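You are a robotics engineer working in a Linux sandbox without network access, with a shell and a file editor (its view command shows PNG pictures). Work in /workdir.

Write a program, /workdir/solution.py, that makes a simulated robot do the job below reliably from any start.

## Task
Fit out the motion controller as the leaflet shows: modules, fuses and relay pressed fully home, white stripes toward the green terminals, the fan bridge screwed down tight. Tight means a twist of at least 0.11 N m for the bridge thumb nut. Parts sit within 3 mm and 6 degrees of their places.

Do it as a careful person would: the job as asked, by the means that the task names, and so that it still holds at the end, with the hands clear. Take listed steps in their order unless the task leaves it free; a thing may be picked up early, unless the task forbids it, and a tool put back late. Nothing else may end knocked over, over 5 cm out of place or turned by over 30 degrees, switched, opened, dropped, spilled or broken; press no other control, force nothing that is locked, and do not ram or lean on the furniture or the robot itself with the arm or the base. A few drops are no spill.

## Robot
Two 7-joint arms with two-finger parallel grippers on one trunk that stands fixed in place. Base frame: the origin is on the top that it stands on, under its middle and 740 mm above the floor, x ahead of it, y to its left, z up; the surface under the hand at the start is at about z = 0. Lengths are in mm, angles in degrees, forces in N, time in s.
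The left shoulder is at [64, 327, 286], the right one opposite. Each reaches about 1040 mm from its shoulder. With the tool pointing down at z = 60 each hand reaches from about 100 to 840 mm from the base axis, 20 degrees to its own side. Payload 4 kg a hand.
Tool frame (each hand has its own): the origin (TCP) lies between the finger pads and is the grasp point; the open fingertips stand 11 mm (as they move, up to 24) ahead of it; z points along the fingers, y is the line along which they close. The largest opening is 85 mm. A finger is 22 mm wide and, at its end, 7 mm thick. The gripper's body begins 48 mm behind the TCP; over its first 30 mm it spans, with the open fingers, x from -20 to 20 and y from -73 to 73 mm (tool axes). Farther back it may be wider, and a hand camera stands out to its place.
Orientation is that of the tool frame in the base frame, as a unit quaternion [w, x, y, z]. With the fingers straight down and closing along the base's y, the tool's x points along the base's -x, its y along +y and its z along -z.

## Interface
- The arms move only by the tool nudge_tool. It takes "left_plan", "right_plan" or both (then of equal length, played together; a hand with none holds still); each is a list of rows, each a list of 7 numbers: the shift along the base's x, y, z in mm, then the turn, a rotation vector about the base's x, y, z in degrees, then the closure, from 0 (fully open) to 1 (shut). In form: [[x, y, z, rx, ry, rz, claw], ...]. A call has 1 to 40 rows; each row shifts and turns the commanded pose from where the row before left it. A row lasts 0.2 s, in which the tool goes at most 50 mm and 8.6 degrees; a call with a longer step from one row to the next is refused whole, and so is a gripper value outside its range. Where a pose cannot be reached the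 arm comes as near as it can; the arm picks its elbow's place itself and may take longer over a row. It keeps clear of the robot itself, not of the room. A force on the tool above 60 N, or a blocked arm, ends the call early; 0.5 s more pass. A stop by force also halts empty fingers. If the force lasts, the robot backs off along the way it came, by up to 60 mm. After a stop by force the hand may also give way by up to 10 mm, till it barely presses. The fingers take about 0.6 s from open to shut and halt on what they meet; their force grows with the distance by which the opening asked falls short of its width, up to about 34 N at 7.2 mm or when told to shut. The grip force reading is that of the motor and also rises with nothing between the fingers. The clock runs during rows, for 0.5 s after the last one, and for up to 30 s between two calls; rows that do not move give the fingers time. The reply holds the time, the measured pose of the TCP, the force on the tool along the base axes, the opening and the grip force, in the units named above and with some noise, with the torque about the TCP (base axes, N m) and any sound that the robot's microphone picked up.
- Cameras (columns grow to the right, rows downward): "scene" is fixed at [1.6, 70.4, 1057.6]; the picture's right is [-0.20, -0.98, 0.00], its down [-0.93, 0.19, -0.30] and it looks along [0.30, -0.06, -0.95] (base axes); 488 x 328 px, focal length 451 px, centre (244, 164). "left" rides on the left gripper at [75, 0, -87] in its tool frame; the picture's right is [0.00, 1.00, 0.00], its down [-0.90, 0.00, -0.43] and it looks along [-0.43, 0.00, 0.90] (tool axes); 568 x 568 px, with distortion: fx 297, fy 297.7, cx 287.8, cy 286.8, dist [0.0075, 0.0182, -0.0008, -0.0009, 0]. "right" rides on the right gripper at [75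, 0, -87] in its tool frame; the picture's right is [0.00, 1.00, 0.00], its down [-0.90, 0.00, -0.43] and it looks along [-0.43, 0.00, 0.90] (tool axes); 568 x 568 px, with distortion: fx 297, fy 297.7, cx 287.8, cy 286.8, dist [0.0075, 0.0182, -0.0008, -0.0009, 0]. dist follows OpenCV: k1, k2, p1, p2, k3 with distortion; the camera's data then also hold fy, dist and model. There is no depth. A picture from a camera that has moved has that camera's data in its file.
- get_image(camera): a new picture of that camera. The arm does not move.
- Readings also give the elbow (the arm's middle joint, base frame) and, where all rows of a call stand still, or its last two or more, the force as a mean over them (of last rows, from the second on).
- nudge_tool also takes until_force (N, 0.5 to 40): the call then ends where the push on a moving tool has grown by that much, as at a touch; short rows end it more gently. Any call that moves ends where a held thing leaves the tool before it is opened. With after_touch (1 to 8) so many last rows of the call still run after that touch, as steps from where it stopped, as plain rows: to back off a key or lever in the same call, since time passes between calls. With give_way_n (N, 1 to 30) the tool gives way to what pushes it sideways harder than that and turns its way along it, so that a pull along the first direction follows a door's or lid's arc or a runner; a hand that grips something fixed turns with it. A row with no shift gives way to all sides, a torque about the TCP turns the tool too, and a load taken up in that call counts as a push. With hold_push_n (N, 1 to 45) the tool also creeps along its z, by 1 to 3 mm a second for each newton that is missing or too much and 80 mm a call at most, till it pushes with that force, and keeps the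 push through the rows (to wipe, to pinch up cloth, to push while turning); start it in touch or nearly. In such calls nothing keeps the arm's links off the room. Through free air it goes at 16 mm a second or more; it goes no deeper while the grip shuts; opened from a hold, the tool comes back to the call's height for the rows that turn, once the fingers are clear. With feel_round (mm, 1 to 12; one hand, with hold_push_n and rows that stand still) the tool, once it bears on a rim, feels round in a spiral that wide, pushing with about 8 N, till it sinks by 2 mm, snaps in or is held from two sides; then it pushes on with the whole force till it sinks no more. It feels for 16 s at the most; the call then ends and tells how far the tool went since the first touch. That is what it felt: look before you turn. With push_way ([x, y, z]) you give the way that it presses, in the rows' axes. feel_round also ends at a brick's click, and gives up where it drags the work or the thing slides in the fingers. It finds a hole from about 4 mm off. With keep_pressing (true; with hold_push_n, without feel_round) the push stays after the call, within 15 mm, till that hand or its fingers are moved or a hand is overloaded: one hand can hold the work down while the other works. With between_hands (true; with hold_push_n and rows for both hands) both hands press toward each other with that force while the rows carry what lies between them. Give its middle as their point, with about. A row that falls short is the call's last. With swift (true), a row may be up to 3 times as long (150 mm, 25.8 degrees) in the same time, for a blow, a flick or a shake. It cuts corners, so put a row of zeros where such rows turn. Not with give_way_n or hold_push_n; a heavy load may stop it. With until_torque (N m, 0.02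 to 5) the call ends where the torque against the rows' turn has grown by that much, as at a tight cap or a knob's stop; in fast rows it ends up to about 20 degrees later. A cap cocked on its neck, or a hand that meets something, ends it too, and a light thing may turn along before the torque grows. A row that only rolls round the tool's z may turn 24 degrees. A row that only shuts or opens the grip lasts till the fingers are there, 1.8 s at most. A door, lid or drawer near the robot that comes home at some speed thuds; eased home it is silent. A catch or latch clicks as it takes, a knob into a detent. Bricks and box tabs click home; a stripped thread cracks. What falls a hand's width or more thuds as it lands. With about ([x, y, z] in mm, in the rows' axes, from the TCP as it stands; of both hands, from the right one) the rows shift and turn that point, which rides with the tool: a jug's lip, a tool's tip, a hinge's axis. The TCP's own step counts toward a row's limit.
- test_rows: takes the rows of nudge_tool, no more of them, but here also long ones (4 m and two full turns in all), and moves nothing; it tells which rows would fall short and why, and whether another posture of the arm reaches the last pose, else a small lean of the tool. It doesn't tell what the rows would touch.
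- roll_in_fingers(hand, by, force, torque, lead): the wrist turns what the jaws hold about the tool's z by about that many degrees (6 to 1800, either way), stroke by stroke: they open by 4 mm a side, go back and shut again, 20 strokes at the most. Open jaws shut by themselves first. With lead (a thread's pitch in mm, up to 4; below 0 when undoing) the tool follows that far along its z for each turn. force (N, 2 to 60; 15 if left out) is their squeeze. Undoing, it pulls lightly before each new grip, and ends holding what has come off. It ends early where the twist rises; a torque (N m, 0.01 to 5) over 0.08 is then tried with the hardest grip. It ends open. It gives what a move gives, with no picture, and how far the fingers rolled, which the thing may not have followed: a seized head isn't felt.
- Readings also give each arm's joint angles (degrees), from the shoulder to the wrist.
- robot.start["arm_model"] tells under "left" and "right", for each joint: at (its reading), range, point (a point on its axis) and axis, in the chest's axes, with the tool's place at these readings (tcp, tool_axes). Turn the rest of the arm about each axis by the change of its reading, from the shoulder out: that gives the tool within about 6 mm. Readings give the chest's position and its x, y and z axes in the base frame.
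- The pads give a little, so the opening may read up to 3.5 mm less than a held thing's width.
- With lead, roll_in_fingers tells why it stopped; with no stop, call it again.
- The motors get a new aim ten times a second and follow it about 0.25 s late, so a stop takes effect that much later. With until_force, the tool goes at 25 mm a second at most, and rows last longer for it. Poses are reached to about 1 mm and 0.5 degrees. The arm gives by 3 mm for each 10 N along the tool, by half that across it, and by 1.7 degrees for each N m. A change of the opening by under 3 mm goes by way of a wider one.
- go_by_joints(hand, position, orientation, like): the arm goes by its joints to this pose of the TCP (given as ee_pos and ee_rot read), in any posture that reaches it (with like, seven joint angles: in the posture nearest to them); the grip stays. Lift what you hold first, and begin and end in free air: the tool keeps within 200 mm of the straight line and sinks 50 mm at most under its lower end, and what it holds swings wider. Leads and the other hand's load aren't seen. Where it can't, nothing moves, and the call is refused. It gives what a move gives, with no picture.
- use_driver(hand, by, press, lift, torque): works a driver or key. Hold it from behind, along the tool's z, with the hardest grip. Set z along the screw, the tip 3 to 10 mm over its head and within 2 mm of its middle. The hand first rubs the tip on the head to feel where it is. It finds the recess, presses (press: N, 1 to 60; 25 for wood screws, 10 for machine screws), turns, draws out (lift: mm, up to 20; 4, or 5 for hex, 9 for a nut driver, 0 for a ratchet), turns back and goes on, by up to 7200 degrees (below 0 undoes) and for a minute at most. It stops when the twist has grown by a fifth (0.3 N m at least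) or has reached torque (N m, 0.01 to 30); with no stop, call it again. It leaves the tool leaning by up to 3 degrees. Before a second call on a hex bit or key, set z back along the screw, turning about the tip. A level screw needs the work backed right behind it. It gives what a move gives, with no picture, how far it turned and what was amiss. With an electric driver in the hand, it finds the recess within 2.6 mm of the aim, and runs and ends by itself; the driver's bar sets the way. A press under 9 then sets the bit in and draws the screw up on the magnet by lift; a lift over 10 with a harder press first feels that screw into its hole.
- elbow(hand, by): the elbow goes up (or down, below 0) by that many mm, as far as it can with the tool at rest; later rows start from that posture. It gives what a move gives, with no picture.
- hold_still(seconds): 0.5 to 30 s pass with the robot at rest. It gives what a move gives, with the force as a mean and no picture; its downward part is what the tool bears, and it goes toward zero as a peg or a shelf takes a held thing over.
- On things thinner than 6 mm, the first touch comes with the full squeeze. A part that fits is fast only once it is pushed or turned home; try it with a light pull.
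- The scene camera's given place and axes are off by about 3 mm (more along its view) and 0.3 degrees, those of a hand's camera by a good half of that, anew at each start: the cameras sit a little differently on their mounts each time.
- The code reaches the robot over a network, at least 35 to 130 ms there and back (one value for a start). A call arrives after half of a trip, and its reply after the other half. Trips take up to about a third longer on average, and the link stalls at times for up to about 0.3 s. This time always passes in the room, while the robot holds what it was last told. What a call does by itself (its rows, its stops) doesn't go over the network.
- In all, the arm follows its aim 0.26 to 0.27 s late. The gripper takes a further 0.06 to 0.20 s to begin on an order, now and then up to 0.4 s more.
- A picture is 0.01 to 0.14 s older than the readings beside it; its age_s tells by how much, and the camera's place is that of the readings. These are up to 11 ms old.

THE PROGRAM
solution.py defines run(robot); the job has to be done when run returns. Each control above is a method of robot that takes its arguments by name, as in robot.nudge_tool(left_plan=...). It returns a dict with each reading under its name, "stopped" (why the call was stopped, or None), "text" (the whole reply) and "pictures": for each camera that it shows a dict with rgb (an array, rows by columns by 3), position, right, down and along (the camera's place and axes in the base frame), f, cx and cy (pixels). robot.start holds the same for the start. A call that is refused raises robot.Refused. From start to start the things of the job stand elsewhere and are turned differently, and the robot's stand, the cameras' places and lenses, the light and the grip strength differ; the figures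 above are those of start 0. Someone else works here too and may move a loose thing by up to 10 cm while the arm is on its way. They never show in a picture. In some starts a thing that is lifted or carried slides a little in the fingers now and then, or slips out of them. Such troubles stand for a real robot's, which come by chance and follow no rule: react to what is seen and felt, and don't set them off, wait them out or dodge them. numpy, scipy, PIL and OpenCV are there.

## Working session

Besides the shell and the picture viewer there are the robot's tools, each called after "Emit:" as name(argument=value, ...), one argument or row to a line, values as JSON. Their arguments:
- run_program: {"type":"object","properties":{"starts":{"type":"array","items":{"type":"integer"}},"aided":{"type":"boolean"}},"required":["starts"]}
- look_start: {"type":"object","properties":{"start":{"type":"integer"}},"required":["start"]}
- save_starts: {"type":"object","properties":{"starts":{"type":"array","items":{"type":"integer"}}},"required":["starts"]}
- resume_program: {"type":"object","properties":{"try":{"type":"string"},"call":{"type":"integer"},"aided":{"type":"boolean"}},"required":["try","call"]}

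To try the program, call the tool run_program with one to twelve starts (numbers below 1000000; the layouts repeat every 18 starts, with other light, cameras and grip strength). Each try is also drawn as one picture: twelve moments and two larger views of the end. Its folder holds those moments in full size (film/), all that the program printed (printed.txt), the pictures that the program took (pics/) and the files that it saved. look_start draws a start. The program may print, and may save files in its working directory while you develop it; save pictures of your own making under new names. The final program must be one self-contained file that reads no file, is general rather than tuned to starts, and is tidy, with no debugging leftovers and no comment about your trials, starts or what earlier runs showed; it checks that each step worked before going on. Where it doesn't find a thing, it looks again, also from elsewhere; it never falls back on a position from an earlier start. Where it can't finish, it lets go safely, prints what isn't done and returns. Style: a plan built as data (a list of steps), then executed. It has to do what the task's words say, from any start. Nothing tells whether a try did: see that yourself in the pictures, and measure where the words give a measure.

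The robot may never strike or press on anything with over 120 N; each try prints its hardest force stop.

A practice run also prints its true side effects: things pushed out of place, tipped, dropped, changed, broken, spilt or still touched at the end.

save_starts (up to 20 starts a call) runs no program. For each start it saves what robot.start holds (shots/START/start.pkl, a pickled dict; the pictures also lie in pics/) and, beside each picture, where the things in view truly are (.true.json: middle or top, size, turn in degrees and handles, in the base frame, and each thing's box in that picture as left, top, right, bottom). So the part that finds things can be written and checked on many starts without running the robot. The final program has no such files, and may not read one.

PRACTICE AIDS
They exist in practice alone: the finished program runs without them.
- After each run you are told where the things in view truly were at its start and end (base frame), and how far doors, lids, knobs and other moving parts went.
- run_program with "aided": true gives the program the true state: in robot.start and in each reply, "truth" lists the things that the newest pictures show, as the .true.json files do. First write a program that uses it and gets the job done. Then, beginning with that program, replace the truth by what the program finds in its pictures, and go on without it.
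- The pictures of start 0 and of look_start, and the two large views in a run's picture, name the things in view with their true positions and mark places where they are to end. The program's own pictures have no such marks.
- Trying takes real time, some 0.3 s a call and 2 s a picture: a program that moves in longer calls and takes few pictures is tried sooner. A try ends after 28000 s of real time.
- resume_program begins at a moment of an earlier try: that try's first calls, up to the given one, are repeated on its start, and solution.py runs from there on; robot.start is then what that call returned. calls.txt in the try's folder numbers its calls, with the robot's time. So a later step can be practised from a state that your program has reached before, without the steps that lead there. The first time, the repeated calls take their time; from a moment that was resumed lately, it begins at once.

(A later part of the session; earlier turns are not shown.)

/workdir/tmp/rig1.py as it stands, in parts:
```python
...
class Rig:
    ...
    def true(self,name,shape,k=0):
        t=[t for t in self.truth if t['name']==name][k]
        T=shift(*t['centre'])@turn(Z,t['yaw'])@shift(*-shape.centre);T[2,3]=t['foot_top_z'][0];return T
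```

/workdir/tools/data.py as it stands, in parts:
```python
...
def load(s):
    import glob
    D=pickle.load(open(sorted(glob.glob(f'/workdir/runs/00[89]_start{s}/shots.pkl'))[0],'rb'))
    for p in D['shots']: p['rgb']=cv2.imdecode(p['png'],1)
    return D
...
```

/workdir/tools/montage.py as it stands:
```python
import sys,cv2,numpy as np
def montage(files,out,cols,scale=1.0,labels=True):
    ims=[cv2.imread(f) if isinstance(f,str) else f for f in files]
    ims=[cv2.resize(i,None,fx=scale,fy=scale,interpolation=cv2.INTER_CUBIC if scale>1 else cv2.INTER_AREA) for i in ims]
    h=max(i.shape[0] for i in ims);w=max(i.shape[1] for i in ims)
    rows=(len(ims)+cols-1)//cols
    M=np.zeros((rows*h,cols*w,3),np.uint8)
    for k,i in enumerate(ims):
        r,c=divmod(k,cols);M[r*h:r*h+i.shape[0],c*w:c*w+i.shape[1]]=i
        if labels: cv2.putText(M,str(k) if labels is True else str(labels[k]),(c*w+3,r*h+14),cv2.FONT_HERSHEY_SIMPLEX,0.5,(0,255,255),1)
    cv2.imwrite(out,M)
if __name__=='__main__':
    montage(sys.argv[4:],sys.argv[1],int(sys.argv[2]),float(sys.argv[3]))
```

```bash
cd /workdir; cat src/e_finding.py; cat tmp/t14.py; cat tools/data.py
```

```text
# ---------------------------------------------------------------- finding things by their colours

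GROUND = {"wood": 1.0, "shadow": 0.3, "black": 0.01, "white": 0.01, "green": 0.003}
GRID_STEP = 3.0
GRID = np.stack(np.meshgrid(np.arange(30, 700, GRID_STEP), np.arange(-780, 780, GRID_STEP), [0], indexing="ij"), -1)[:, :, 0]


def cell_of(point):
    return tuple(np.clip(np.rint((point - GRID[0, 0])[:2] / GRID_STEP).astype(int), 0, np.subtract(GRID.shape[:2], 1)))


def tones(rgb):
    """Warmth beside a neutral grey, magenta and brightness of colours."""
    red, green, blue = np.moveaxis(np.log(rgb + np.float32(0.02)), -1, 0)
    return (red - blue) / 2 - 0.12, (red + blue) / 2 - green, np.log(rgb.mean(-1) + 0.02)


def likeness(tone, paint):
    """The density of a paint's colours at the given tones."""
    colour, *spreads = PAINTS[paint]
    usual = [float(value) for value in tones(np.array(colour))]
    warm, magenta, bright = (a - b for a, b in zip(tone, usual))
    along = unit(np.array([usual[0] + 0.02, usual[1]])).tolist()
    offsets = warm * along[0] + magenta * along[1], magenta * along[0] - warm * along[1], bright
    return (1 + sum((a / b) ** 2 for a, b in zip(offsets, spreads)) / 9) ** -6 / float(15 * np.prod(spreads))


class Evidence:
    """For a window of a picture: how much better each paint explains a pixel than the table and the known things do."""

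    def __init__(self, view, window, paints, known, coarse=1):
        self.view, self.window, self.coarse = view, window, coarse
        self.nearness = cut(view.hidden, window).astype(np.float32)
        labels = np.full(self.nearness.shape, -1)
        for shape, T in known:
            own = view.window(carry(T, shape.corners), 1) or (0, 0, 0, 0)
            own = (*np.maximum(own[:2], window[:2]), *np.minimum(own[2:], window[2:]))
            if own[0] < own[2] and own[1] < own[3]:
                faces, nearness = view.draw(shape, T, own, 1)
                part = np.subtract(own, window[:2] * 2)
                front = nearness > cut(self.nearness, part)
                cut(self.nearness, part)[front] = nearness[front]
                cut(labels, part)[front] = shape.paints[shape.shades[faces[front] - 1]]
        labels, self.nearness = labels[::coarse, ::coarse], self.nearness[::coarse, ::coarse]
        self.tone = tones(smooth(view.crop(window), 0.4 * coarse)[::coarse, ::coarse])
        ground = 0.002 + sum(share * likeness(self.tone, paint) for paint, share in GROUND.items())
        for paint in np.unique(labels[labels >= 0]):
            near = cv2.dilate((labels == paint).astype(np.uint8), np.ones((5, 5) if coarse == 1 else (3, 3), np.uint8))
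            ground = ground + near * likeness(self.tone, PAINT_NAMES[paint])
        self.slots = np.zeros(len(PAINTS), int)
        self.slots[paints] = np.arange(len(paints))
        self.maps = np.dstack([np.log(np.minimum(likeness(self.tone, PAINT_NAMES[paint]) / ground + 0.1, 15)) for paint in paints])
        self.labelled = labels >= 0

    def cells(self, points):
        """Row and column for points in the camera's frame, and whether they are in plain sight."""
        pixels = np.rint((self.view.camera.project(points) - np.float32(self.window[:2])) / self.coarse).astype(int)
        cols, rows = np.clip(pixels[..., 0], 0, self.maps.shape[1] - 1), np.clip(pixels[..., 1], 0, self.maps.shape[0] - 1)
        inside = (cols == pixels[..., 0]) & (rows == pixels[..., 1]) & (points[..., 2] > 20)
        return rows, cols, inside & (self.nearness[rows, cols] * (points[..., 2] - 5) < 1)

    def score(self, kind, axes, centres):
        """For each pose (axes and centre): the evidence summed over the area seen, and that area."""
        eye = self.view.eye
        sights = np.einsum("pji,pj->pi", axes, eye[:3, 3] - centres)
        points, paints, areas = (column[np.argmax(sights @ kind.SIGHTS.T, 1)] for column in kind.looks)
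        points = points @ np.float32(axes.transpose(0, 2, 1) @ eye[:3, :3]) + np.float32(carry(inv(eye), centres))[:, None]
        rows, cols, seen = self.cells(points)
        return np.array([np.mean(self.maps[rows, cols, self.slots[paints]] * seen, 1), seen.mean(1)]) * areas

    def stray(self, kind, T):
        """The area of the kind's own paint round the shape, as a share of the shape's area."""
        faces = self.view.draw(kind.shape, T, self.window, 1)[0][::self.coarse, ::self.coarse]
        distance = cv2.distanceTransform((faces == 0).astype(np.uint8), cv2.DIST_L2, 3)
        ring = (distance > 1.5) & (distance < 3 + 0.4 * np.sqrt(np.sum(faces > 0)))
        return np.sum(self.maps[..., self.slots[PAINT_NAMES.index(kind.paint)]][ring] > 1) / (np.sum(faces > 0) + 10)


def paint_maps(views, paints, known):
    """For each paint, the mean evidence over the table's grid at the height where the views agree best."""
    levels = (5, 14, 24)
    sums = np.zeros((len(levels), *GRID.shape[:2], len(paints) + 1), np.float32)
    for view in views:
        evidence = Evidence(view, view.whole, [PAINT_NAMES.index(paint) for paint in paints], known, 2)
        maps = np.dstack([evidence.maps, np.ones(evidence.maps.shape[:2], np.float32)])
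        for k, level in enumerate(levels):
            points = np.float32(carry(inv(view.eye), GRID + level * Z))
            ahead = np.abs(points[..., :2]).max(2) < points[..., 2]
            rows, cols, seen = evidence.cells(points[ahead])
            sums[k][ahead] += maps[rows, cols] * (seen * 300 ** 2 / np.sum(points[ahead] ** 2, 1))[:, None]
    return dict(zip(paints, np.moveaxis(np.maximum(sums[..., :-1] / (sums[..., -1:] + 0.2), 0).max(0), 2, 0)))


def morph(mask, operation, size):
    return cv2.morphologyEx(mask.astype(np.uint8), operation, np.ones((2 * int(size / GRID_STEP / 2) + 1,) * 2, np.uint8)) > 0


def footprint(shape, T, margin):
    outline = cv2.convexHull(np.int32((carry(T, shape.corners) - GRID[0, 0])[:, 1::-1] / GRID_STEP + 0.5))
    return morph(cv2.fillConvexPoly(np.zeros(GRID.shape[:2], np.uint8), outline, 1), cv2.MORPH_DILATE, 2 * margin)


class Table:
    """What the views tell of the table: where it is bare, where parts may lie, and how high the other things on it are."""

    def __init__(self, views):
        seen, bare, wood = np.zeros((3, *GRID.shape[:2]), bool)
        for view in views:
            sees = view.sees(GRID, 2)
            cols, rows = np.rint(view.project(GRID[sees])).astype(int).T
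            tone = tones(smooth(view.crop(view.whole), 1.5)[rows, cols])
            like = {paint: likeness(tone, paint) for paint in ("wood", "shadow", "white", "grey")}
            seen |= sees
            bare[sees] |= like["wood"] + like["shadow"] > 1 + like["white"] + like["grey"]
            wood[sees] |= like["wood"] > 2 * like["shadow"] + 10
        outline = cv2.convexHull(np.argwhere(morph(wood, cv2.MORPH_OPEN, 40))[:, ::-1].astype(np.int32))
        self.top = (cv2.fillConvexPoly(np.zeros(seen.shape, np.uint8), outline, 1) > 0) & seen
        self.covered, self.seen = ~morph(bare, cv2.MORPH_OPEN, 15), seen

    def explain(self, shape, T):
        self.covered &= ~footprint(shape, T, 8)

    @property
    def bulky(self):
        return morph(self.covered, cv2.MORPH_OPEN, 66)

    def heights(self):
        """Bulky things are taken for leaflets that slope up away from the robot, the others to be as high as a hand is wide."""
        heights, bulky = np.zeros(GRID.shape[:2], np.float32), self.bulky
        for row in range(1, len(heights)):
            heights[row] = np.clip(heights[row - 1] + 1.8 * GRID_STEP, 12, 280) * bulky[row]
        others = morph(self.covered & ~morph(bulky, cv2.MORPH_DILATE, 12) & self.seen, cv2.MORPH_OPEN, 22)
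        return np.maximum(heights, 100 * morph(others, cv2.MORPH_DILATE, 40))


def peaks(field, kind, count):
    """The places on the table where a thing of that size would cover most of the field."""
    sigma = min(kind.shape.radius / 3.5, 30) / GRID_STEP
    field = smooth(np.ascontiguousarray(field), sigma)
    if not kind.flat:
        field = field - 0.8 * smooth(field, 3 * sigma)
    tops = np.argwhere((field == cv2.dilate(field, np.ones((2 * int(2 * sigma) + 1,) * 2, np.uint8))) & (field > 0.08))
    return [GRID[tuple(top)] for top in sorted(tops, key=lambda top: -field[tuple(top)])[:count]]


@dataclass(eq=False)
class Match:
    """A pose of a kind, with its evidence (in mm² per view) and that evidence per area."""

    kind: Kind
    pose: np.ndarray
    score: float
    quality: float

    @property
    def centre(self):
        return carry(self.pose, self.kind.shape.centre)


def evidence_round(views, kind, place, known, limit=4):
    """The evidence round a place in the views that show it best."""
    reach = kind.shape.radius * 1.25 + 14
    ball = place + reach * sphere(40) * (1, 1, min(1, 35 / reach))
    worth = {view: np.mean(view.sees(place + 0.6 * (ball - place))) / np.linalg.norm(view.eye[:3, 3] - place) for view in views}
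    best = [view for view in sorted(views, key=worth.get, reverse=True)[:limit] if worth[view] > 0.4 * max(worth.values())]
    near = [(shape, T) for shape, T in known if np.linalg.norm(carry(T, shape.centre) - place) < shape.radius + reach + 40]
    windows = [(view, view.window(ball, 3)) for view in best]
    return [Evidence(view, window, np.unique(kind.shape.paints), near, 1 if reach < 60 else 2) for view, window in windows if window]


def judge(evidences, kind, T):
    score, area = sum(evidence.score(kind, T[None, :3, :3], carry(T, [kind.shape.centre])) for evidence in evidences)[:, 0]
    stray = np.median([evidence.stray(kind, T) for evidence in evidences])
    quality = score / (area + 10) - 2.5 * stray
    return Match(kind, T, quality * area / len(evidences), quality)


def search(evidences, kind, place, floor, tries, keep):
    """Climbs from many random poses near a place to the few different ones with the most evidence."""
    shape, random = kind.shape, np.random.default_rng(0)
    rests = np.array(kind.rests)[np.maximum(random.integers(-1, len(kind.rests), tries), 0), :3, :3]
    axes = Rotation.from_rotvec(random.uniform(-np.pi, np.pi, (tries, 1)) * Z).as_matrix() @ rests
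    if shape.radius < 50:
        axes[:tries // 4] = Rotation.random(tries // 4, random_state=0).as_matrix()
    hull = shape.corners[ConvexHull(shape.corners).vertices] - shape.centre
    centres = place + random.normal(0, shape.radius / 7, (tries, 3))
    centres[:, 2] = floor * random.integers(2, size=tries) - np.min(axes[:, 2] @ hull.T, 1)
    scores = sum(evidence.score(kind, axes, centres)[0] for evidence in evidences)
    for stage, stride in enumerate((1, 0.8, 0.6, 0.4, 0.25, 0.15, 0.08)):
        for _ in range(2 + 2 * stage):
            steps = random.normal(0, stride, (len(axes), 6)) * ([1.5 + shape.radius / 10] * 3 + [0.25 - shape.radius / 1000] * 3)
            steps *= (1, 1, 0, 0, 0, 1) if kind.flat else random.random(steps.shape) < 0.55
            new_axes, new_centres = Rotation.from_rotvec(steps[:, 3:]).as_matrix() @ axes, centres + steps[:, :3]
            new_centres[:, 2] = np.maximum(new_centres[:, 2], -np.min(new_axes[:, 2] @ hull.T, 1))
            new_scores = sum(evidence.score(kind, new_axes, new_centres)[0] for evidence in evidences)
            better = new_scores > scores
            axes[better], centres[better], scores[better] = new_axes[better], new_centres[better], new_scores[better]
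        order = np.argsort(-scores)
        axes, centres, scores = axes[order], centres[order], scores[order]
        repeats = np.tril(turns_between(kind, axes, axes) < 25, -1).sum(1)
        order = np.sort(np.argsort(np.arange(len(axes)) + len(axes) * 0.15 * repeats)[:max(len(axes) // 2, 16)])
        axes, centres, scores = axes[order], centres[order], scores[order]
    fresh = ~np.tril(turns_between(kind, axes, axes) < 25, -1).any(1)
    return [pose(centre - R @ shape.centre, R) for R, centre in zip(axes[fresh][:keep], centres[fresh])]


def turns_between(kind, first, second):
    """The angles between two sets of axes, but for turns in which the kind looks alike."""
    if kind.symmetry == ROUND:
        cosines = first[:, :, 2] @ second[:, :, 2].T
    else:
        twins = [(second @ T[:3, :3]).reshape(-1, 9) for T in kind.twins(np.eye(4))]
        cosines = (np.max([first.reshape(-1, 9) @ twin.T for twin in twins], 0) - 1) / 2
    return np.degrees(np.arccos(np.clip(cosines, -1, 1)))


def find(views, wanted, known, chance):
    """The best matches that don't overlap, for a list of kinds in which a kind may come more than once."""
    fields, matches, found = paint_maps(views, list({kind.paint for kind in wanted}), known), [], []
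    for kind in dict.fromkeys(wanted):
        rivals = sum(other.paint in (kind.paint, {"blue": "navy", "navy": "blue"}.get(kind.paint)) for other in wanted)
        for place in peaks(fields[kind.paint] * chance, kind, rivals + 2):
            evidences = evidence_round(views, kind, place + 12 * Z, known)
            if evidences:
                matches.append(judge(evidences, kind, search(evidences, kind, place, 8, 160, 1)[0]))
    for match in sorted(matches, key=lambda match: -match.score * chance[cell_of(match.centre)]):
        apart = all(np.linalg.norm((match.centre - other.centre)[:2]) > 0.7 * min(match.kind.shape.radius, other.kind.shape.radius)
                    for other in found)
        if apart and match.quality * chance[cell_of(match.centre)] > 0.25 and sum(other.kind is match.kind for other in found) < wanted.count(match.kind):
            found.append(match)
    return found, matches


def mismatches(views, shape, poses):
    """How badly each of the poses explains the views, as a share of the least."""
    errors = np.zeros(len(poses))
    for view in views:
        window = view.window(np.vstack([carry(T, shape.corners) for T in poses]), 7)
        sketches = [Sketch(view, shape, T, 0.5, window) for T in poses] if window else []
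        if sketches and all(sketch.window for sketch in sketches):
            inside, free = np.max([sketch.inside for sketch in sketches], 0), np.min([sketch.free for sketch in sketches], 0)
            behind = fill_in(sketches[0].image, (inside < 0.03) * free)
            sizes = [np.sum(sketch.colour(behind, strict=True) ** 2, 2) for sketch in sketches]
            errors += [np.sum(np.log1p(size / 0.06 ** 2) * free * (inside >= 0.03)) for size in sizes]
    return (errors + 1) / (errors.min() + 1)


def look_alikes(kind, T):
    """The pose turned in the ways that may be taken for it."""
    about = shift(*kind.shape.centre)
    turns = [turn(Z, 180), turn(X, 180), turn(Y, 180)] + [turn(Z, 90), turn(Z, -90)] * (kind.name == "relay")
    return [T @ about @ change @ inv(about) for change in turns]


def locate(views, kind, place, known, floor):
    """The exact pose of a thing near a place, with the evidence for it."""
    evidences = evidence_round(views, kind, place, known, 3)
    if not evidences:
        return None
    views, shapes = [evidence.view for evidence in evidences], [kind.shape]
    spread = FLAT if kind.flat else LOOSE
    guesses = [judge(evidences, kind, T) for T in search(evidences, kind, place, floor, 600, 6)]
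    best = max(guesses, key=lambda guess: guess.score)
    if best.quality < 0:
        return best
    poses, fresh = [], [guess.pose for guess in guesses if guess.score > 0.55 * best.score]
    for _ in range(2):
        for T in fresh:
            if not poses or turns_between(kind, T[None, :3, :3], np.array(poses)[:, :3, :3]).min() > 20:
                poses.append(refine(views, shapes, T, spread, softens=(1.5, 1.2, 1, 0.8, 0.6, 0.6), strict=True))
        matches = [judge(evidences, kind, T) for T in poses]
        costs = mismatches(views, kind.shape, poses) - 0.5 * np.array([match.score for match in matches]) / best.score
        fresh = [] if kind.flat else look_alikes(kind, poses[np.argmin(costs)])
    locate.debug = matches, mismatches(views, kind.shape, poses), costs
    return judge(evidences, kind, refine(views, shapes, poses[np.argmin(costs)], spread, softens=(0.8, 0.6, 0.5, 0.5)))
import sys,time;sys.path.insert(0,'tools')
from data import *
import data
N={'red driver module':'red driver','purple driver module':'purple driver','processor module':'processor','radio module':'radio','brass spacer':'spacer','bridge thumb nut':'thumb nut','motion controller':'controller'}
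for s in map(int,sys.argv[1:]):
    truth,V,B=calibrated(s);V=[v for v in V if v.tag=='survey'];known=[];t0=time.time();out=[];allf=[]
    tb=Table(V);chance=tb.top*1.;qs=[]
    for names in(['controller'],['module tray'],['fan bridge'],['fan tray'],['red driver']*2+['purple driver']*3+['relay','yellow fuse','blue fuse','radio','processor']+['spacer','thumb nut']*2):
        found,ms=find(V,[KINDS[n] for n in names],known,chance*(GRID[...,0]<500) if not known else chance)
        for m in found:
            if m.kind.shape.radius>50: m.pose=refine([e.view for e in evidence_round(V,m.kind,m.centre,[],3)],[m.kind.shape],m.pose,FLAT if m.kind.flat else LOOSE,softens=(3,2,2,1))
            known.append((m.kind.shape,m.pose));tb.explain(m.kind.shape,m.pose);allf.append((m.kind.name,m.pose))
        chance=tb.top*~tb.bulky*np.clip((750-np.linalg.norm(GRID-known[0][1][:3,3],axis=2))/300,.05,1)
        for m in ms:
            d=min([(np.linalg.norm(m.centre-t['centre']),t['tilt']) for t in truth if N.get(t['name'],t['name'])==m.kind.name] or [(-1,0)])
            if m in found:
                qs.append(m.quality)
                if d[0]>8 and m.kind.name!='controller' or m.quality<1.3: out.append(f"**{m.kind.name} {m.quality:.1f} d{d[0]:.0f} {m.centre[:2].round()}")
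            elif m.quality*chance[cell_of(m.centre)]>.9 and not any(np.linalg.norm(m.centre-f.centre)<25 for f in found): out.append(f"(rej {m.kind.name} {m.quality:.1f} {m.centre.round()})")
        if len(found)<len(names): out.append(f'FEW {len(found)}/{len(names)}')
    pickle.dump(allf,open(f'tmp/found{s}.pkl','wb'))
    print(s,round(time.time()-t0),'; '.join(out));data._c.clear()
import pickle,cv2,numpy as np,sys
sys.path.insert(0,'/workdir/tools');sys.path.insert(0,'/workdir')
from montage import montage
np.set_printoptions(suppress=True,linewidth=160,precision=2)
STARTS=[0,2,3,4,5,6,9,10,12,13,16,17]
def load(s):
    import glob
    D=pickle.load(open(sorted(glob.glob(f'/workdir/runs/00[89]_start{s}/shots.pkl'))[0],'rb'))
    for p in D['shots']: p['rgb']=cv2.imdecode(p['png'],1)
    return D
def bright(im,k=210): return (255*np.clip(im/k,0,1)**.75).astype(np.uint8)[...,::-1].copy()
from lib import *
def views(D):
    cams={h:Camera([p for p in D['shots'] if p['hand']==h][0]) for h in HANDS}
    for h in HANDS: cams[h].balance([p['rgb'] for p in D['shots'] if p['hand']==h and p['tag']=='survey'])
    V=[]
    for p in D['shots']:
        v=View(cams[p['hand']],p['rgb'],p['tool'],[(p['tool'],p['width'])]);v.tag=p['tag'];v.hand=p['hand'];V.append(v)
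    return cams,V
def true_pose(t,shape): return shift(*t['centre'])@turn(Z,t['yaw'])@shift(*-shape.centre)
def show(v,shape,T,size=130,soften=0.01):
    s=Sketch(v,shape,T,soften)
    if not s.window: return np.zeros((2*size,size,3),np.uint8)
    s.colour();k=size/max(s.image.shape[:2]);out=np.zeros((2*size,size,3),np.uint8)
    for i,im in enumerate((s.image,s.drawn*(0.4+.6*s.free[...,None]))):
        im=cv2.resize(bright(im*255,230),None,fx=k,fy=k,interpolation=cv2.INTER_CUBIC)[:size,:size];out[i*size:i*size+im.shape[0],:im.shape[1]]=im
    return out
def fit_params(make,p,samples,free=(1,1,1,0,0,1),iters=4,h=0.25,sig=1.0):
    """samples: list of [views,T]; make(**p)->Shape or list; joint GN with poses eliminated"""
    p=dict(p);names=list(p);p0=np.array([p[n] for n in names],float);x=p0.copy()
    def mk(x):
        s=make(**dict(zip(names,x)));return s if isinstance(s,list) else [s]
    for it in range(iters):
        base=mk(x);n=len(x);var=[(mk(x+h*e),mk(x-h*e)) for e in np.eye(n)]
        H=np.eye(n)/sig**2;g=-(x-p0)/sig**2;back=[]
        for smp in samples:
            Vs,T=smp[:2];fr=np.flatnonzero(smp[2] if len(smp)>2 else free);m=len(fr);A=np.zeros((n+m,n+m));b=np.zeros(n+m);about=carry(T,base[0].centre)
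            for v in Vs:
              for k,sh in enumerate(base):
                s=Sketch(v,sh,T,.5)
                if not s.window: continue
                bg=fill_in(s.image,(s.inside<.03)*s.free)
                def res(shape,T):
                    q=Sketch(v,shape,T,.5,s.window)
                    return (q.colour(bg)*s.free[...,None]).reshape(-1,3) if q.window else 0
                r=res(sh,T);J=[(res(c[k],T)-res(a[k],T))/(2*h) for a,c in var]
                for j in fr:
                    e=np.eye(6)[j]*(h if j<3 else 1.0);J.append((res(sh,nudged(T,about,-e))-res(sh,nudged(T,about,e)))/(2*e.sum()))
                size=(r**2).sum(1);w=(s.inside.ravel()>.01)/(max(np.median(size[s.inside.ravel()>.01]),4e-4)+size/3)/30
                J=np.array(J).reshape(n+m,-1);W=np.repeat(w,3);A+=(J*W)@J.T;b+=(J*W)@r.ravel()
            P=np.linalg.inv(A[n:,n:]+np.eye(m)*.1);H+=A[:n,:n]-A[:n,n:]@P@A[n:,:n];g+=b[:n]-A[:n,n:]@P@b[n:];back.append((P,A[n:,:n],b[n:],fr,about))
        dx=np.clip(np.linalg.solve(H,g)*1.2,-1,1);x+=dx
        for smp,(P,B,b,fr,about) in zip(samples,back):
            st=np.zeros(6);st[fr]=np.clip(P@(b-B@dx),-2,2);smp[1]=nudged(smp[1],about,st)
    print({k:round(float(v),2) for k,v in zip(names,x)},'last',np.abs(dx).max().round(2))
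    return dict(zip(names,x))
_c={}
def calibrated(s):
    if s not in _c:
        D=load(s);cams,V=views(D);T,c=pickle.load(open('/workdir/tmp/cal.pkl','rb'))[s]
        for h in HANDS: cams[h].mount,cams[h].blur=c[h]
        truth=D['truth']
        _c[s]=(truth,V,T)
    return _c[s]
```

```bash
cd /workdir; cat tmp/rig1.py; cat tmp/e3.py; cat tmp/e4.py; cat tmp/t15.py
```

```text
import sys;sys.path.insert(0,'/workdir')
from lib import *
import pickle
np.set_printoptions(suppress=True,linewidth=160,precision=2)
MARKS=TERMINALS+COLOUR_BARS+list(SOCKET_SHAPES.values())
class Rig:
    def __init__(self, robot):
        self.robot, self.now = robot, robot.start
        st=pickle.load(open('/workdir/shots/0/start.pkl','rb')) if 'arm_model' not in robot.start else robot.start
        self.arms = {h: Arm(st["arm_model"][h], st["chest position"]) for h in HANDS}
        self.aim = {h: self.tool(h) for h in HANDS}
        self.claw = dict.fromkeys(HANDS, 0.0)
        self.relief = Relief(); self.relief.heights[:]=45
        for x in range(530,740,10): self.relief.heights[x+150:,:]=max(45,min(280,(x-520)*1.7))
        self.relief=self.relief.grown(10)
        self.cams={};self.truth=robot.start.get('truth');self.log=[]
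    def tool(self, hand):
        w, *xyz = self.now[hand + "_ee_rot"]
        return pose(self.now[hand + "_ee_pos"], Rotation.from_quat([*xyz, w]).as_matrix())
    def joints(self, hand): return np.array(self.now[hand + "_joint angles"])
    def force(self,hand): return np.array(self.now.get(hand+'_mean force') or self.now[hand+'_wrist_force'])
    def err(self,hand,T): return offset_from(self.tool(hand),T,T[:3,3])
    def move(self,hand,T,rest=1,step=45,claw=None,**kw):
        if claw is not None: self.claw[hand]=claw
        d=T[:3,3]-self.aim[hand][:3,3];r=rotvec(T[:3,:3]@self.aim[hand][:3,:3].T)
        n=int(max(np.linalg.norm(d)/step,np.linalg.norm(r)/8))+1
        self.now=self.robot.nudge_tool(**{hand+'_plan':[[*d/n,*r/n,self.claw[hand]]]*n+[[0]*6+[self.claw[hand]]]*rest},**kw)
        self.aim[hand]=T if not self.now['stopped'] else self.tool(hand)
        return self.now['stopped']
    def grip(self,hand,opening):
        self.move(hand,self.aim[hand],claw=1-opening/85,rest=0)
    def settle(self,hand,T,n=3,tol=.15,say=False):
        for k in range(n):
            e=self.err(hand,T)
            if say: print('   settle',e)
            if np.linalg.norm(e[:3])<tol and np.linalg.norm(e[3:])<.15: break
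            self.aim[hand]=self.tool(hand);self.move(hand,T,rest=2)
        self.aim[hand]=T
    def safe(self,hand,a,b):
        P=np.vstack([BODY_POINTS[::5],finger_points(85,12)])
        A=self.arms[hand]
        return min(self.relief.clearance(carry(A.forward(a+(b-a)*t)[0],P)) for t in np.linspace(0,1,12)[1:-1])>0
    def travel(self,hand,options):
        A=self.arms[hand];q0=self.joints(hand);c=[]
        for extra,poses in options:
            q,s=A.course(poses);s=s+extra+0.15*np.abs(q-q0).max(1)
            c+=[(s[k],q[k],poses) for k in np.argsort(s)[:3] if np.isfinite(s[k])]
        c.sort(key=lambda t:t[0])
        for s,q,poses in c[:25]:
            if not self.safe(hand,q0,q): continue
            x,y,z,w=Rotation.from_matrix(poses[0][:3,:3]).as_quat()
            try: self.now=self.robot.go_by_joints(hand=hand,position=poses[0][:3,3].tolist(),orientation=[w,x,y,z],like=q.tolist())
            except self.robot.Refused as e: print('REF',q0,q.round(),e);continue
            self.aim[hand]=poses[0]
            if self.now['stopped']: print('STOP',self.now['stopped'])
            return poses
        print('NOWAY',hand,len(c),options[0][1][0][:3,3]);return None
    def look(self,hand,tag=''):
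        r=self.robot.get_image(camera=hand);p=r['pictures'][hand];self.seen=r.get('truth')
        if hand not in self.cams: self.cams[hand]=Camera(p);self.cams[hand].balance([p['rgb']])
        hands=[(self.tool(h),self.now[h+'_width']) for h in HANDS]
        self.log.append(dict({k:v for k,v in p.items() if k!='rgb'},png=cv2.imencode('.png',p['rgb'])[1],tag=tag,hand=hand,tool=self.tool(hand),hands=hands,width=self.now[hand+'_width'],truth=self.seen))
        return View(self.cams[hand],p['rgb'],self.tool(hand),hands)
    def park(self,h):
        if self.tool(h)[2,3]<110: self.move(h,shift(z=115-self.tool(h)[2,3])@self.aim[h])
        self.travel(h,[(0,[shift(330,(480 if h=='left' else -480),260)@turn(Z,a)@DOWN]) for a in range(0,360,30)])
    def calibrate(self,hands):
        t=[t for t in self.truth if 'motion' in t['name']][0];B=t['centre'];V=[]
        for h in hands:
            self.park('left' if h=='right' else 'right');s=1 if h=='left' else -1
            for yaw,lean in((80,25),(170,-10),(-90,5),(0,-15)):
                if self.travel(h,[(abs(d)+3*abs(l-lean),[shift(B[0],B[1],20)@turn(Z,s*yaw+d)@turn(Y,l)@DOWN@shift(-35,0,-105)]) for d in(0,20,-20,40,-40,60,-60) for l in(lean,0,-lean)]): V.append(self.look(h,'board'))
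        T=calibrate(V,MARKS,shift(B[0],B[1],0)@turn(Z,t['yaw']));judge_blur(V,TERMINALS[::2],T)
        self.board=T
    def save(self):
        pickle.dump(dict(shots=self.log,truth=self.truth,board=self.board,cal={h:(c.mount,c.blur,c.gain) for h,c in self.cams.items()}),open('shots.pkl','wb'))
    def true(self,name,shape,k=0):
        t=[t for t in self.truth if t['name']==name][k]
        T=shift(*t['centre'])@turn(Z,t['yaw'])@shift(*-shape.centre);T[2,3]=t['foot_top_z'][0];return T
def heard(g): return [l for l in g.now['text'].split('\n') if not l.startswith(('left','right','chest','time_s'))]
def creep(g,h,T,heights=(8,5,2),say=''):
    es=[]
    for k,z in enumerate(heights):
        A=shift(z=z)@T
        g.aim[h]=pose(g.tool(h)[:3,3],g.aim[h][:3,:3]);g.move(h,A,rest=1);es.append(g.err(h,A)[:3])
    if say: print(say,*es,g.err(h,A)[3:])
def run(robot):
    g=Rig(robot);g.calibrate(HANDS);rng=np.random.default_rng(int(g.truth[0]['centre'][0]))
    R,Pu=driver_shape('red'),driver_shape('purple')
    jobs=[('red driver module',0,R,'axis 1',12.1,12),('purple driver module',0,Pu,'axis 2',12.1,12),('red driver module',1,R,'axis 3',12.1,12),('purple driver module',1,Pu,'axis 4',12.1,12),('purple driver module',2,Pu,'axis 5',12.1,12),
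      ('relay',0,RELAY,'relay',24,16),('radio module',0,RADIO,'radio',17,11.5),('processor module',0,PROCESSOR,'processor',17,11.5),
      ('brass spacer',0,SPACER,-1,12,17),('brass spacer',1,SPACER,1,12,17)]
    last='right'
    try:
      for name,k,shape,sock,w,tipz in jobs:
        ts=[t for t in g.truth if t['name']==name]
        if len(ts)<=k or ts[k]['tilt']>1: continue
        P=g.true(name,shape,k);spacer=shape is SPACER
        S=g.board@(shift(sock*STUD_X,STUD_Y,STUD_TOP) if spacer else shift(*SOCKETS[sock][0],SOCKET_TOP))
        Gs=[shift(z=tipz+24.2)@turn(Z,a)@DOWN for a in((0,180) if spacer else (90,-90))]
        if spacer: P=pose(P[:3,3],S[:3,:3])
        best=None
        for h in HANDS:
            for G in Gs:
                c=g.arms[h].course([P@G@shift(-20,0,-75),P@G])[1].min()+g.arms[h].course([shift(z=60)@S@G,S@G])[1].min()
                if np.isfinite(c) and(best is None or c<best[0]): best=(c,h,G)
        if not best: continue
        _,h,G=best;print('==',name,h)
        if h!=last: g.park(last)
        last=h
        if not g.travel(h,[(0,[P@G@shift(-20,0,-75),P@G])]): continue
        v=g.look(h,name);P=refine([v],[shape],P,(3,3,.01,.01,.01,.01 if spacer else 5))
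        g.move(h,P@G@shift(0,0,-20),claw=1-(w+10)/85);creep(g,h,P@G,(10,0),'pick')
        g.grip(h,0);I=inv(g.tool(h))@P;print('grip',g.now[h+'_width'],g.force(h))
        g.move(h,shift(z=90)@g.aim[h]);v=g.look(h,'held '+name)
        Q=refine([v],[shape],g.tool(h)@I,(1,1,.3,.5,.5,2));I=inv(g.tool(h))@Q;print('in hand',offset_from(inv(I),G,G[:3,3]))
        if not g.travel(h,[(0,[shift(z=50)@S@inv(I),S@inv(I)])]): break
        off=rng.choice([0,.6,1.2,1.8])*np.array([(1,0,0),(0,1,0),(-1,0,0),(0,-1,0)])[rng.integers(4)]
        creep(g,h,S@shift(*off)@inv(I),say='place');f0=g.force(h)
        def where(tag): print(tag,(inv(S)@g.tool(h)@I)[:3,3],S[:3,:3].T@(g.force(h)-f0),heard(g))
        where('off %s'%off)
        for dz in(3,3,4) if not spacer else (3,3,3):
            g.move(h,shift(z=-dz)@g.aim[h],rest=2,step=2);where('  plain')
        if (inv(S)@g.tool(h)@I)[2,3]>-2:
            g.aim[h]=g.aim[h];g.move(h,shift(z=6)@g.aim[h]);
            g.now=robot.nudge_tool(**{h+'_plan':[[0]*6+[1]]*5},hold_push_n=18,feel_round=3);where('  feel');g.aim[h]=g.tool(h)
        if spacer:
            g.aim[h]=g.tool(h);g.move(h,S@shift(z=-48)@inv(I),until_force=5,step=5);where('  down')
        else:
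            g.now=robot.nudge_tool(**{h+'_plan':[[0]*6+[1]]*8},hold_push_n=25);where('  press');g.aim[h]=g.tool(h)
        g.grip(h,w+8);where('  open');g.aim[h]=g.tool(h);g.move(h,shift(z=90)@g.aim[h]);g.look(h,'done '+name)
        print('  truth',[(carry(inv(g.board),t['centre']),t['tilt']) for t in g.seen if t['name']==name and np.linalg.norm(t['centre'][:2]-S[:2,3])<15])
      g.park(last)
    finally: g.save()
def heard(g): return [l for l in g.now['text'].split('\n') if not l.startswith(('left_','right_','chest','time_s','left j','right j'))]
def run(robot):
    g=Rig(robot);D=pickle.load(open('/workdir/runs/011_start0/shots.pkl','rb'));g.truth=D['truth'];g.board=D['board']
    for h in HANDS:
        p=[p for p in D['shots'] if p['hand']==h][0];p['rgb']=cv2.imdecode(p['png'],1);c=g.cams[h]=Camera(p);c.mount,c.blur,c.gain=D['cal'][h]
    h='right';rng=np.random.default_rng(0)
    try:
        P=g.true('fan bridge',BRIDGE);P[2,3]=4
        Gs=[shift(z=5.5+22.4)@turn(Z,a)@DOWN for a in(90,-90)]
        poses=g.travel(h,[(0,[P@G@shift(-20,0,-85),P@G]) for G in Gs]);G=inv(P)@poses[1]
        T=g.aim[h]
        for k in range(10):
            T=shift(*rng.normal(0,1.5,3))@T;g.move(h,T,rest=1);print(T[:3,3],g.tool(h)[:3,3],g.err(h,T)[:3])
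        v=g.look(h);g.move(h,g.aim[h]@shift(-40,0,0));v2=g.look(h);P=refine([v,v2],[BRIDGE],P,softens=(5,5,4,3,3,2,2,1,1,.6))
        g.move(h,P@G@shift(0,0,-25),claw=1-54/85);g.move(h,P@G,until_force=4);g.grip(h,0);I=inv(g.tool(h))@P;print('grip',g.now[h+'_width'],g.force(h))
        g.move(h,shift(z=90)@g.aim[h]);v=g.look(h,'held bridge')
        Q=refine([v],[BRIDGE],g.tool(h)@I,(1,1,1,3,1,2));I=inv(g.tool(h))@Q;print('in hand',offset_from(inv(I),G,G[:3,3]))
        Ss=[g.board@shift(0,STUD_Y,STUD_TOP)@turn(Z,a) for a in(0,180)]
        poses=g.travel(h,[(0,[shift(z=40)@S@inv(I),S@inv(I)]) for S in Ss]);S=poses[1]@I
        g.move(h,shift(z=3)@S@inv(I),rest=2);f0=g.force(h);v=g.look(h,'over')
        Q=refine([v],[BRIDGE],g.tool(h)@I,(1,1,1,3,1,2));print('again',offset_from(Q,g.tool(h)@I,Q[:3,3]))
        def where(tag): print(tag,offset_from(inv(S)@g.tool(h)@I,np.eye(4),np.zeros(3)),S[:3,:3].T@(g.force(h)-f0),g.now[h+'_torque'],heard(g))
        where('hover')
        for dz in(4,4,4,4,4,4):
            g.move(h,shift(z=-dz)@g.aim[h],rest=2,step=2);where('  plain')
            if (g.force(h)-f0)[2]>8: break
        g.grip(h,54);g.move(h,shift(z=90)@g.aim[h]);g.look(h,'done bridge');print([(carry(inv(g.board),t['centre']),t['tilt']) for t in g.seen if t['name']=='fan bridge'])
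        P=g.true('bridge thumb nut',NUT,0)
        S=g.board@shift(STUD_X,STUD_Y,STUD_TOP)
        Gs=[shift(z=6+24)@turn(Z,a)@DOWN for a in range(0,360,30)]
        poses=g.travel(h,[(0,[P@G@shift(-20,0,-85),P@G]) for G in Gs]);G=inv(P)@poses[1]
        v=g.look(h);P=refine([v],[NUT],P,(3,3,.01,.01,.01,.01))
        g.move(h,P@G@shift(0,0,-20),claw=1-32/85);g.move(h,P@G,until_force=4);g.grip(h,0);I=inv(g.tool(h))@P;print('grip',g.now[h+'_width'],g.force(h))
        g.move(h,shift(z=90)@g.aim[h]);v=g.look(h,'held nut')
        Q=refine([v],[NUT],g.tool(h)@I,(1,1,.3,1,1,.01));I=inv(g.tool(h))@Q;print('in hand',I[:3,3])
        poses=g.travel(h,[(0,[shift(z=40)@S@turn(Z,a)@inv(I),S@turn(Z,a)@inv(I)]) for a in range(0,360,30)]);S=poses[1]@I
        g.move(h,shift(z=3)@S@inv(I),rest=2);f0=g.force(h);where('hover')
        for dz in(3,3,3,3,3,3):
            g.move(h,shift(z=-dz)@g.aim[h],rest=2,step=2);where('  plain')
            if (g.force(h)-f0)[2]>4: break
        for k in range(3):
            g.now=robot.roll_in_fingers(hand=h,by=720,lead=.8,force=15,torque=.16);where('roll');g.look(h,'roll');print([(carry(inv(g.board),t['centre']),t['yaw']) for t in g.seen if t['name']=='bridge thumb nut'],g.now[h+'_width'])
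    finally: g.save()
import sys,time;sys.path.insert(0,'tools')
from data import *
import data
N={'red driver module':'red driver','purple driver module':'purple driver','processor module':'processor','radio module':'radio','brass spacer':'spacer','bridge thumb nut':'thumb nut','motion controller':'controller'}
ims=[];labs=[];E=[];res=[];tt=[]
for s in map(int,sys.argv[2:]):
    truth,V,B=calibrated(s);allf=[(KINDS[n],T) for n,T in pickle.load(open(f'tmp/found{s}.pkl','rb'))]
    for t in truth:
        vs=[v for v in V if v.tag==t['name']+'|%d,%d'%tuple(t['centre'][:2])]
        if not vs: continue
        k=KINDS[N.get(t['name'],t['name'])];c=np.array(t['centre'])
        me=min([f for f in allf if f[0] is k],key=lambda f:np.linalg.norm(carry(f[1],k.shape.centre)-c))
        t0=time.time();m=locate(vs,k,carry(me[1],k.shape.centre),[(f[0].shape,f[1]) for f in allf if f is not me],8);tt.append(time.time()-t0)
        d=m.centre-c;tilt=angle(m.pose[:3,2],Z);yaw=np.degrees(np.arctan2(m.pose[1,0],m.pose[0,0]));per=360/k.symmetry
        dy=(yaw-t['yaw']+per/2)%per-per/2 if k.symmetry<12 and t['tilt']<10 else 0
        dt=tilt-t['tilt'] if k.name!='spacer' else min(tilt,180-tilt)-t['tilt']
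        ms,mis,costs=locate.debug;o=np.argsort(costs);res.append((s,t,k.name,m.pose))
        margin=costs[o[1]]-costs[o[0]] if len(o)>1 else 9
        bad=np.linalg.norm(d)>1.8 or abs(dt)>5 or abs(dy)>3 or m.quality<1.2
        E.append((k.name,np.r_[d,dt,dy,margin]))
        if bad:
            print(s,k.name,'T',t['tilt'],'d',d.round(1),f'dt {dt:.0f} dy {dy:.0f} q {m.quality:.1f} margin {margin:.2f}')
        if bad or t['tilt']>10 and 'fuse' not in k.name: ims.append(np.hstack([show(v,k.shape,m.pose,95) for v in vs]));labs.append(f"{s} T{t['tilt']}"+('!' if bad else ''))
    data._c.clear()
print('time',np.mean(tt),np.max(tt))
pickle.dump((E,ims,labs,res),open(f'tmp/r{sys.argv[1]}.pkl','wb'))
```

```bash
cd /workdir; ls start0/pics shots shots/0 pics | head -60; cat runs/012_start0/printed.txt | head -60
```

```text
pics:

shots:
0
1
10
11
12
13
14
15
16
17
2
3
4
5
6
7
8
9

shots/0:
pics
start.pkl

start0/pics:
000_left.json
000_left.png
000_right.json
000_right.png
000_scene.json
000_scene.png
[ 377.59 -286.24  117.86] [ 378.5 -286.5  117.7] [ 0.91 -0.26 -0.16]
[ 377.75 -287.04  118.4 ] [ 378.2 -287.7  117.5] [ 0.45 -0.66 -0.9 ]
[ 379.7  -285.62  117.35] [ 379.6 -285.8  116.6] [-0.1  -0.18 -0.75]
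[ 377.81 -286.55  117.41] [ 378.1 -286.6  117.4] [ 0.29 -0.05 -0.01]
[ 374.32 -286.88  115.54] [ 374.7 -287.3  114.8] [ 0.38 -0.42 -0.74]
[ 373.22 -287.7   115.07] [ 373.7 -288.2  115.1] [ 0.48 -0.5   0.03]
[ 373.84 -286.14  114.87] [ 374.  -286.6  115.1] [ 0.16 -0.46  0.23]
[ 375.89 -287.13  115.4 ] [ 375.9 -287.1  115. ] [ 0.01  0.03 -0.4 ]
[ 377.24 -286.99  114.29] [ 376.9 -287.4  114.7] [-0.34 -0.41  0.41]
[ 375.86 -287.68  114.62] [ 375.7 -287.1  114.6] [-0.16  0.58 -0.02]
grip 40.0 [-0.07 -0.02  0.4 ]
in hand [ 0.26  1.09  0.07 -1.02 -0.35  0.29]
again [-0.21  0.06 -0.11  1.96  0.12 -0.04]
hover [-0.62  0.08  3.05  0.04  0.05  0.22] [0. 0. 0.] [-0.01, 0.0, 0.01] []
  plain [-0.41  0.27 -0.65  0.04  0.05  0.22] [ 0.1  -0.07  0.83] [0.02, -0.02, -0.01] []
  plain [-0.74 -0.22 -5.45  0.04  0.05  0.06] [-0.15  0.86  1.07] [0.03, -0.01, -0.11] []
  plain [-0.62  0.18 -9.15  0.04  0.05  0.14] [-0.3   0.25  1.44] [0.03, 0.01, -0.05] []
  plain [ -0.16   0.3  -12.15   0.13   0.13  -0.1 ] [-0.91  1.31  1.02] [0.04, 0.09, -0.16] []
  plain [ -0.02   0.55 -12.65   0.04  -0.11   0.15] [-1.98 -0.7   7.82] [-0.03, 0.04, -0.09] []
  plain [  0.     0.63 -12.65   0.21   0.04   0.06] [-3.06 -1.97 16.34] [-0.04, -0.13, -0.04] []
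[(array([-0.69, 28.21, 53.92]), 0)]
grip 22.2 [-0.13 -0.04  0.01]
in hand [ 1.03 -0.33 29.83]
hover [ 0.36 -0.76  3.48 -0.15  0.35  0.04] [0. 0. 0.] [0.02, 0.03, -0.01] []
  plain [ 0.26 -0.66  0.08 -0.15  0.35  0.04] [-0.23  0.44  0.99] [-0.01, 0.01, -0.03] []
  plain [ 0.41 -0.41 -3.62 -0.06  0.29 -0.01] [0.38 1.09 2.68] [-0.03, 0.03, 0.0] []
  plain [ 0.47 -0.47 -5.52 -0.15  0.35  0.04] [0.07 0.76 1.13] [0.0, 0.03, 0.01] []
  plain [ 0.89 -0.19 -7.82 -0.15  0.35  0.04] [2.74 1.6  3.23] [0.04, 0.0, -0.03] []
  plain [ 0.89 -0.19 -7.82 -0.15  0.35  0.04] [ 3.63  2.39 10.55] [-0.06, 0.07, -0.04] []
roll [  0.02   0.64  -9.7   -2.38  -3.56 179.94] [-0.11  0.24  1.12] [0.01, 0.02, 0.03] ['fingers rolled: 720.0', 'strokes: 5']
[(array([92.4 , 27.51, 56.92]), -175.0), (array([-23.77, 126.49,   9.92]), -20.0)] 32.7
roll [  -0.03    1.1   -10.68    3.42    4.59 -179.5 ] [0.23 0.62 1.13] [-0.02, 0.0, 0.03] ['fingers rolled: 720.0', 'strokes: 5']
[(array([92.45, 28.51, 55.92]), -173.0), (array([-23.77, 126.49,   9.92]), -20.0)] 32.7
roll [  -0.05   -0.11  -11.93    2.17    1.52 -109.14] [-0.03  0.08  1.25] [0.02, 0.02, 0.0] ['fingers rolled: 632.0', 'strokes: 6', 'stopped: the twist at the wrist rose to the torque asked for']
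[(array([92.45, 28.51, 53.92]), -95.0), (array([-23.77, 126.49,   9.92]), -20.0)] 33.9
```

View /workdir/start0/pics/000_right.png

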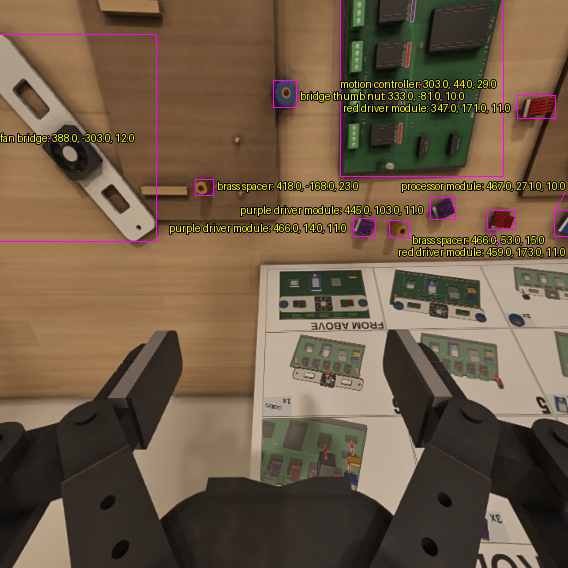

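```bash
cd /workdir; cat > tmp/t18.py <<'E'
import json,glob,numpy as np
short={'red driver module':'R','purple driver module':'P','processor module':'proc','radio module':'radio','brass spacer':'sp','bridge thumb nut':'nut','motion controller':'BOARD','fan bridge':'bridge','yellow fuse':'yF','blue fuse':'bF','relay':'relay'}
for s in range(18):
    seen={}
    for f in glob.glob(f'shots/{s}/pics/*.true.json'):
        d=json.load(open(f));d=d if isinstance(d,list) else d.get('things',d)
        for t in d:
            seen[(t['name'],tuple(np.round(t['centre'])))]=t
    out=[]
    for (n,c),t in sorted(seen.items()):
        if n in short and (t['tilt']>3 or n=='motion controller'):
            out.append(f"{short[n]}({c[0]:.0f},{c[1]:.0f},{c[2]:.0f})T{t['tilt']}"+(f"y{t['yaw']:.0f}" if n=='motion controller' else ''))
    print(s,len([1 for n,c in seen if n in short]),' '.join(out))
E
python3 tmp/t18.py; python3 -c "
import json,glob
d=json.load(open(glob.glob('/workdir/shots/1/pics/*scene.true.json')[0]));print(d[:3] if isinstance(d,list) else d)"
```

```text
0 16 bF(366,246,11)T87 nut(333,-81,10)T17 bridge(388,-303,12)T4 BOARD(303,44,29)T0y-177 yF(410,435,3)T87
1 16 bF(310,152,11)T87 bridge(434,-469,15)T5 BOARD(376,-154,29)T0y-110 proc(408,206,13)T21 P(271,248,10)T109 yF(446,6,3)T87
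2 16 bF(434,-88,3)T87 nut(205,-312,8)T180 bridge(387,-466,18)T8 BOARD(338,-150,29)T0y-90 relay(475,118,12)T90 yF(224,2,3)T87
3 16 bF(459,-23,3)T87 BOARD(350,-154,29)T0y-94 proc(221,65,13)T21 R(487,57,11)T180 relay(398,-38,15)T60 yF(282,254,3)T87
4 16 bF(424,-104,11)T87 bridge(420,-560,19)T17 BOARD(338,-250,29)T0y-90 yF(266,124,3)T87
5 16 bF(360,327,11)T87 bridge(263,-377,13)T5 BOARD(288,0,29)T0y-90 yF(129,205,3)T87
6 16 bF(182,105,3)T87 BOARD(255,-138,29)T0y-174 P(465,-12,10)T109
7 16 bF(185,-111,3)T87 bridge(298,-328,14)T4 BOARD(288,0,29)T0y-90 yF(142,21,3)T87
8 16 bF(228,28,3)T87 BOARD(378,-146,29)T0y92 R(459,109,8)T98 yF(209,-75,3)T87
9 14 bF(475,165,3)T87 nut(200,-367,8)T180 bridge(353,-467,15)T4 BOARD(370,-185,29)T0y-180 P(258,258,8)T98 radio(280,223,10)T180 relay(371,142,24)T7 yF(413,-31,3)T87
10 16 bF(236,128,3)T87 bridge(288,-348,18)T12 BOARD(338,0,29)T0y-90 P(484,279,11)T180 yF(364,227,11)T87
11 16 bF(379,257,10)T90 BOARD(298,-15,29)T0y-95 yF(364,151,11)T87
12 16 bF(376,231,11)T87 bridge(391,-469,13)T5 BOARD(338,-100,29)T0y-90 P(212,68,10)T109 relay(202,142,12)T90 yF(268,257,3)T87
13 16 bF(419,428,3)T87 bridge(292,-350,17)T6 BOARD(338,69,29)T0y-90 radio(477,349,10)T180 yF(461,398,3)T87
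14 16 bF(196,-45,3)T87 bridge(242,-459,13)T14 BOARD(338,-150,29)T0y-90 proc(449,136,13)T21 relay(309,-26,12)T90 yF(406,230,3)T87
15 16 bF(228,-88,3)T87 BOARD(331,-253,29)T0y83 yF(194,-118,3)T87
16 16 bF(377,74,3)T87 BOARD(230,97,29)T0y-148 relay(150,405,12)T90 yF(300,486,3)T87
17 16 bF(463,182,3)T87 bridge(411,-371,18)T15 BOARD(342,-47,29)T0y-89 P(393,314,8)T98 yF(421,216,11)T87
{'time_s': 0.0, 'things': [{'name': 'motion controller', 'centre': [376.0, -154.0, 29.0], 'size': [204.0, 136.0, 58.0], 'yaw': -110.0, 'tilt': 0, 'foot_top_z': [0.0, 58.0], 'box': [233, 113, 308, 160]}, {'name': 'brass spacer', 'centre': [225.0, -285.0, 15.0], 'size': [12.0, 12.0, 30.0], 'yaw': 42.0, 'tilt': 0, 'foot_top_z': [0.0, 30.0], 'box': [333, 165, 340, 172]}, {'name': 'brass spacer', 'centre': [231.0, -167.0, 15.0], 'size': [12.0, 12.0, 30.0], 'yaw': -16.0, 'tilt': 0, 'foot_top_z': [0.0, 30.0], 'box': [292, 178, 298, 185]}, {'name': 'fan bridge', 'centre': [434.0, -469.0, 15.0], 'size': [204.0, 44.0, 15.0], 'yaw': 43.0, 'tilt': 5, 'foot_top_z': [-1.0, 30.0], 'box': [331, 62, 399, 103]}, {'name': 'red driver module', 'centre': [471.0, 52.0, 11.0], 'size': [16.0, 21.0, 22.0], 'yaw': 63.0, 'tilt': 0, 'foot_top_z': [0.0, 23.0], 'box': [186, 125, 193, 134]}, {'name': 'purple driver module', 'centre': [271.0, 248.0, 10.0], 'size': [16.0, 21.0, 22.0], 'yaw': -164.0, 'tilt': 109, 'foot_top_z': [-4.0, 24.0], 'box': [136, 216, 147, 226]}, {'name': 'red driver module', 'centre': [167.0, -155.0, 11.0], 'size': [16.0, 21.0, 22.0], 'yaw': -28.0, 'tilt': 0, 'foot_top_z': [0.0, 23.0], 'box': [295, 202, 304, 209]}, {'name': 'purple driver module', 'centre': [217.0, -40.0, 11.0], 'size': [16.0, 21.0, 22.0], 'yaw': 135.0, 'tilt': 0, 'foot_top_z': [0.0, 23.0], 'box': [247, 198, 257, 207]}, {'name': 'purple driver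 module', 'centre': [221.0, 111.0, 11.0], 'size': [16.0, 21.0, 22.0], 'yaw': 143.0, 'tilt': 0, 'foot_top_z': [0.0, 23.0], 'box': [193, 217, 202, 225]}, {'name': 'blue fuse', 'centre': [310.0, 152.0, 11.0], 'size': [19.0, 6.0, 20.0], 'yaw': -73.0, 'tilt': 87, 'foot_top_z': [7.0, 14.0], 'box': [168, 190, 177, 200]}, {'name': 'yellow fuse', 'centre': [446.0, 6.0, 3.0], 'size': [19.0, 6.0, 20.0], 'yaw': -147.0, 'tilt': 87, 'foot_top_z': [-1.0, 6.0], 'box': [204, 128, 213, 137]}, {'name': 'relay', 'centre': [222.0, -101.0, 15.0], 'size': [24.0, 24.0, 30.0], 'yaw': -150.0, 'tilt': 0, 'foot_top_z': [0.0, 31.0], 'box': [266, 185, 279, 199]}, {'name': 'processor module', 'centre': [408.0, 206.0, 13.0], 'size': [26.0, 51.0, 20.0], 'yaw': 134.0, 'tilt': 21, 'foot_top_z': [0.0, 27.0], 'box': [132, 160, 152, 176]}, {'name': 'radio module', 'centre': [227.0, 175.0, 10.0], 'size': [23.0, 25.0, 20.0], 'yaw': 168.0, 'tilt': 0, 'foot_top_z': [0.0, 20.0], 'box': [168, 222, 178, 232]}, {'name': 'bridge thumb nut', 'centre': [194.0, -403.0, 8.0], 'size': [22.0, 22.0, 16.0], 'yaw': 25.0, 'tilt': 0, 'foot_top_z': [0.0, 16.0], 'box': [376, 161, 385, 169]}, {'name': 'bridge thumb nut', 'centre': [182.0, -227.0, 8.0], 'size': [22.0, 22.0, 16.0], 'yaw': 18.0, 'tilt': 0, 'foot_top_z': [0.0, 16.0], 'box': [318, 187, 327, 195]}]}
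```

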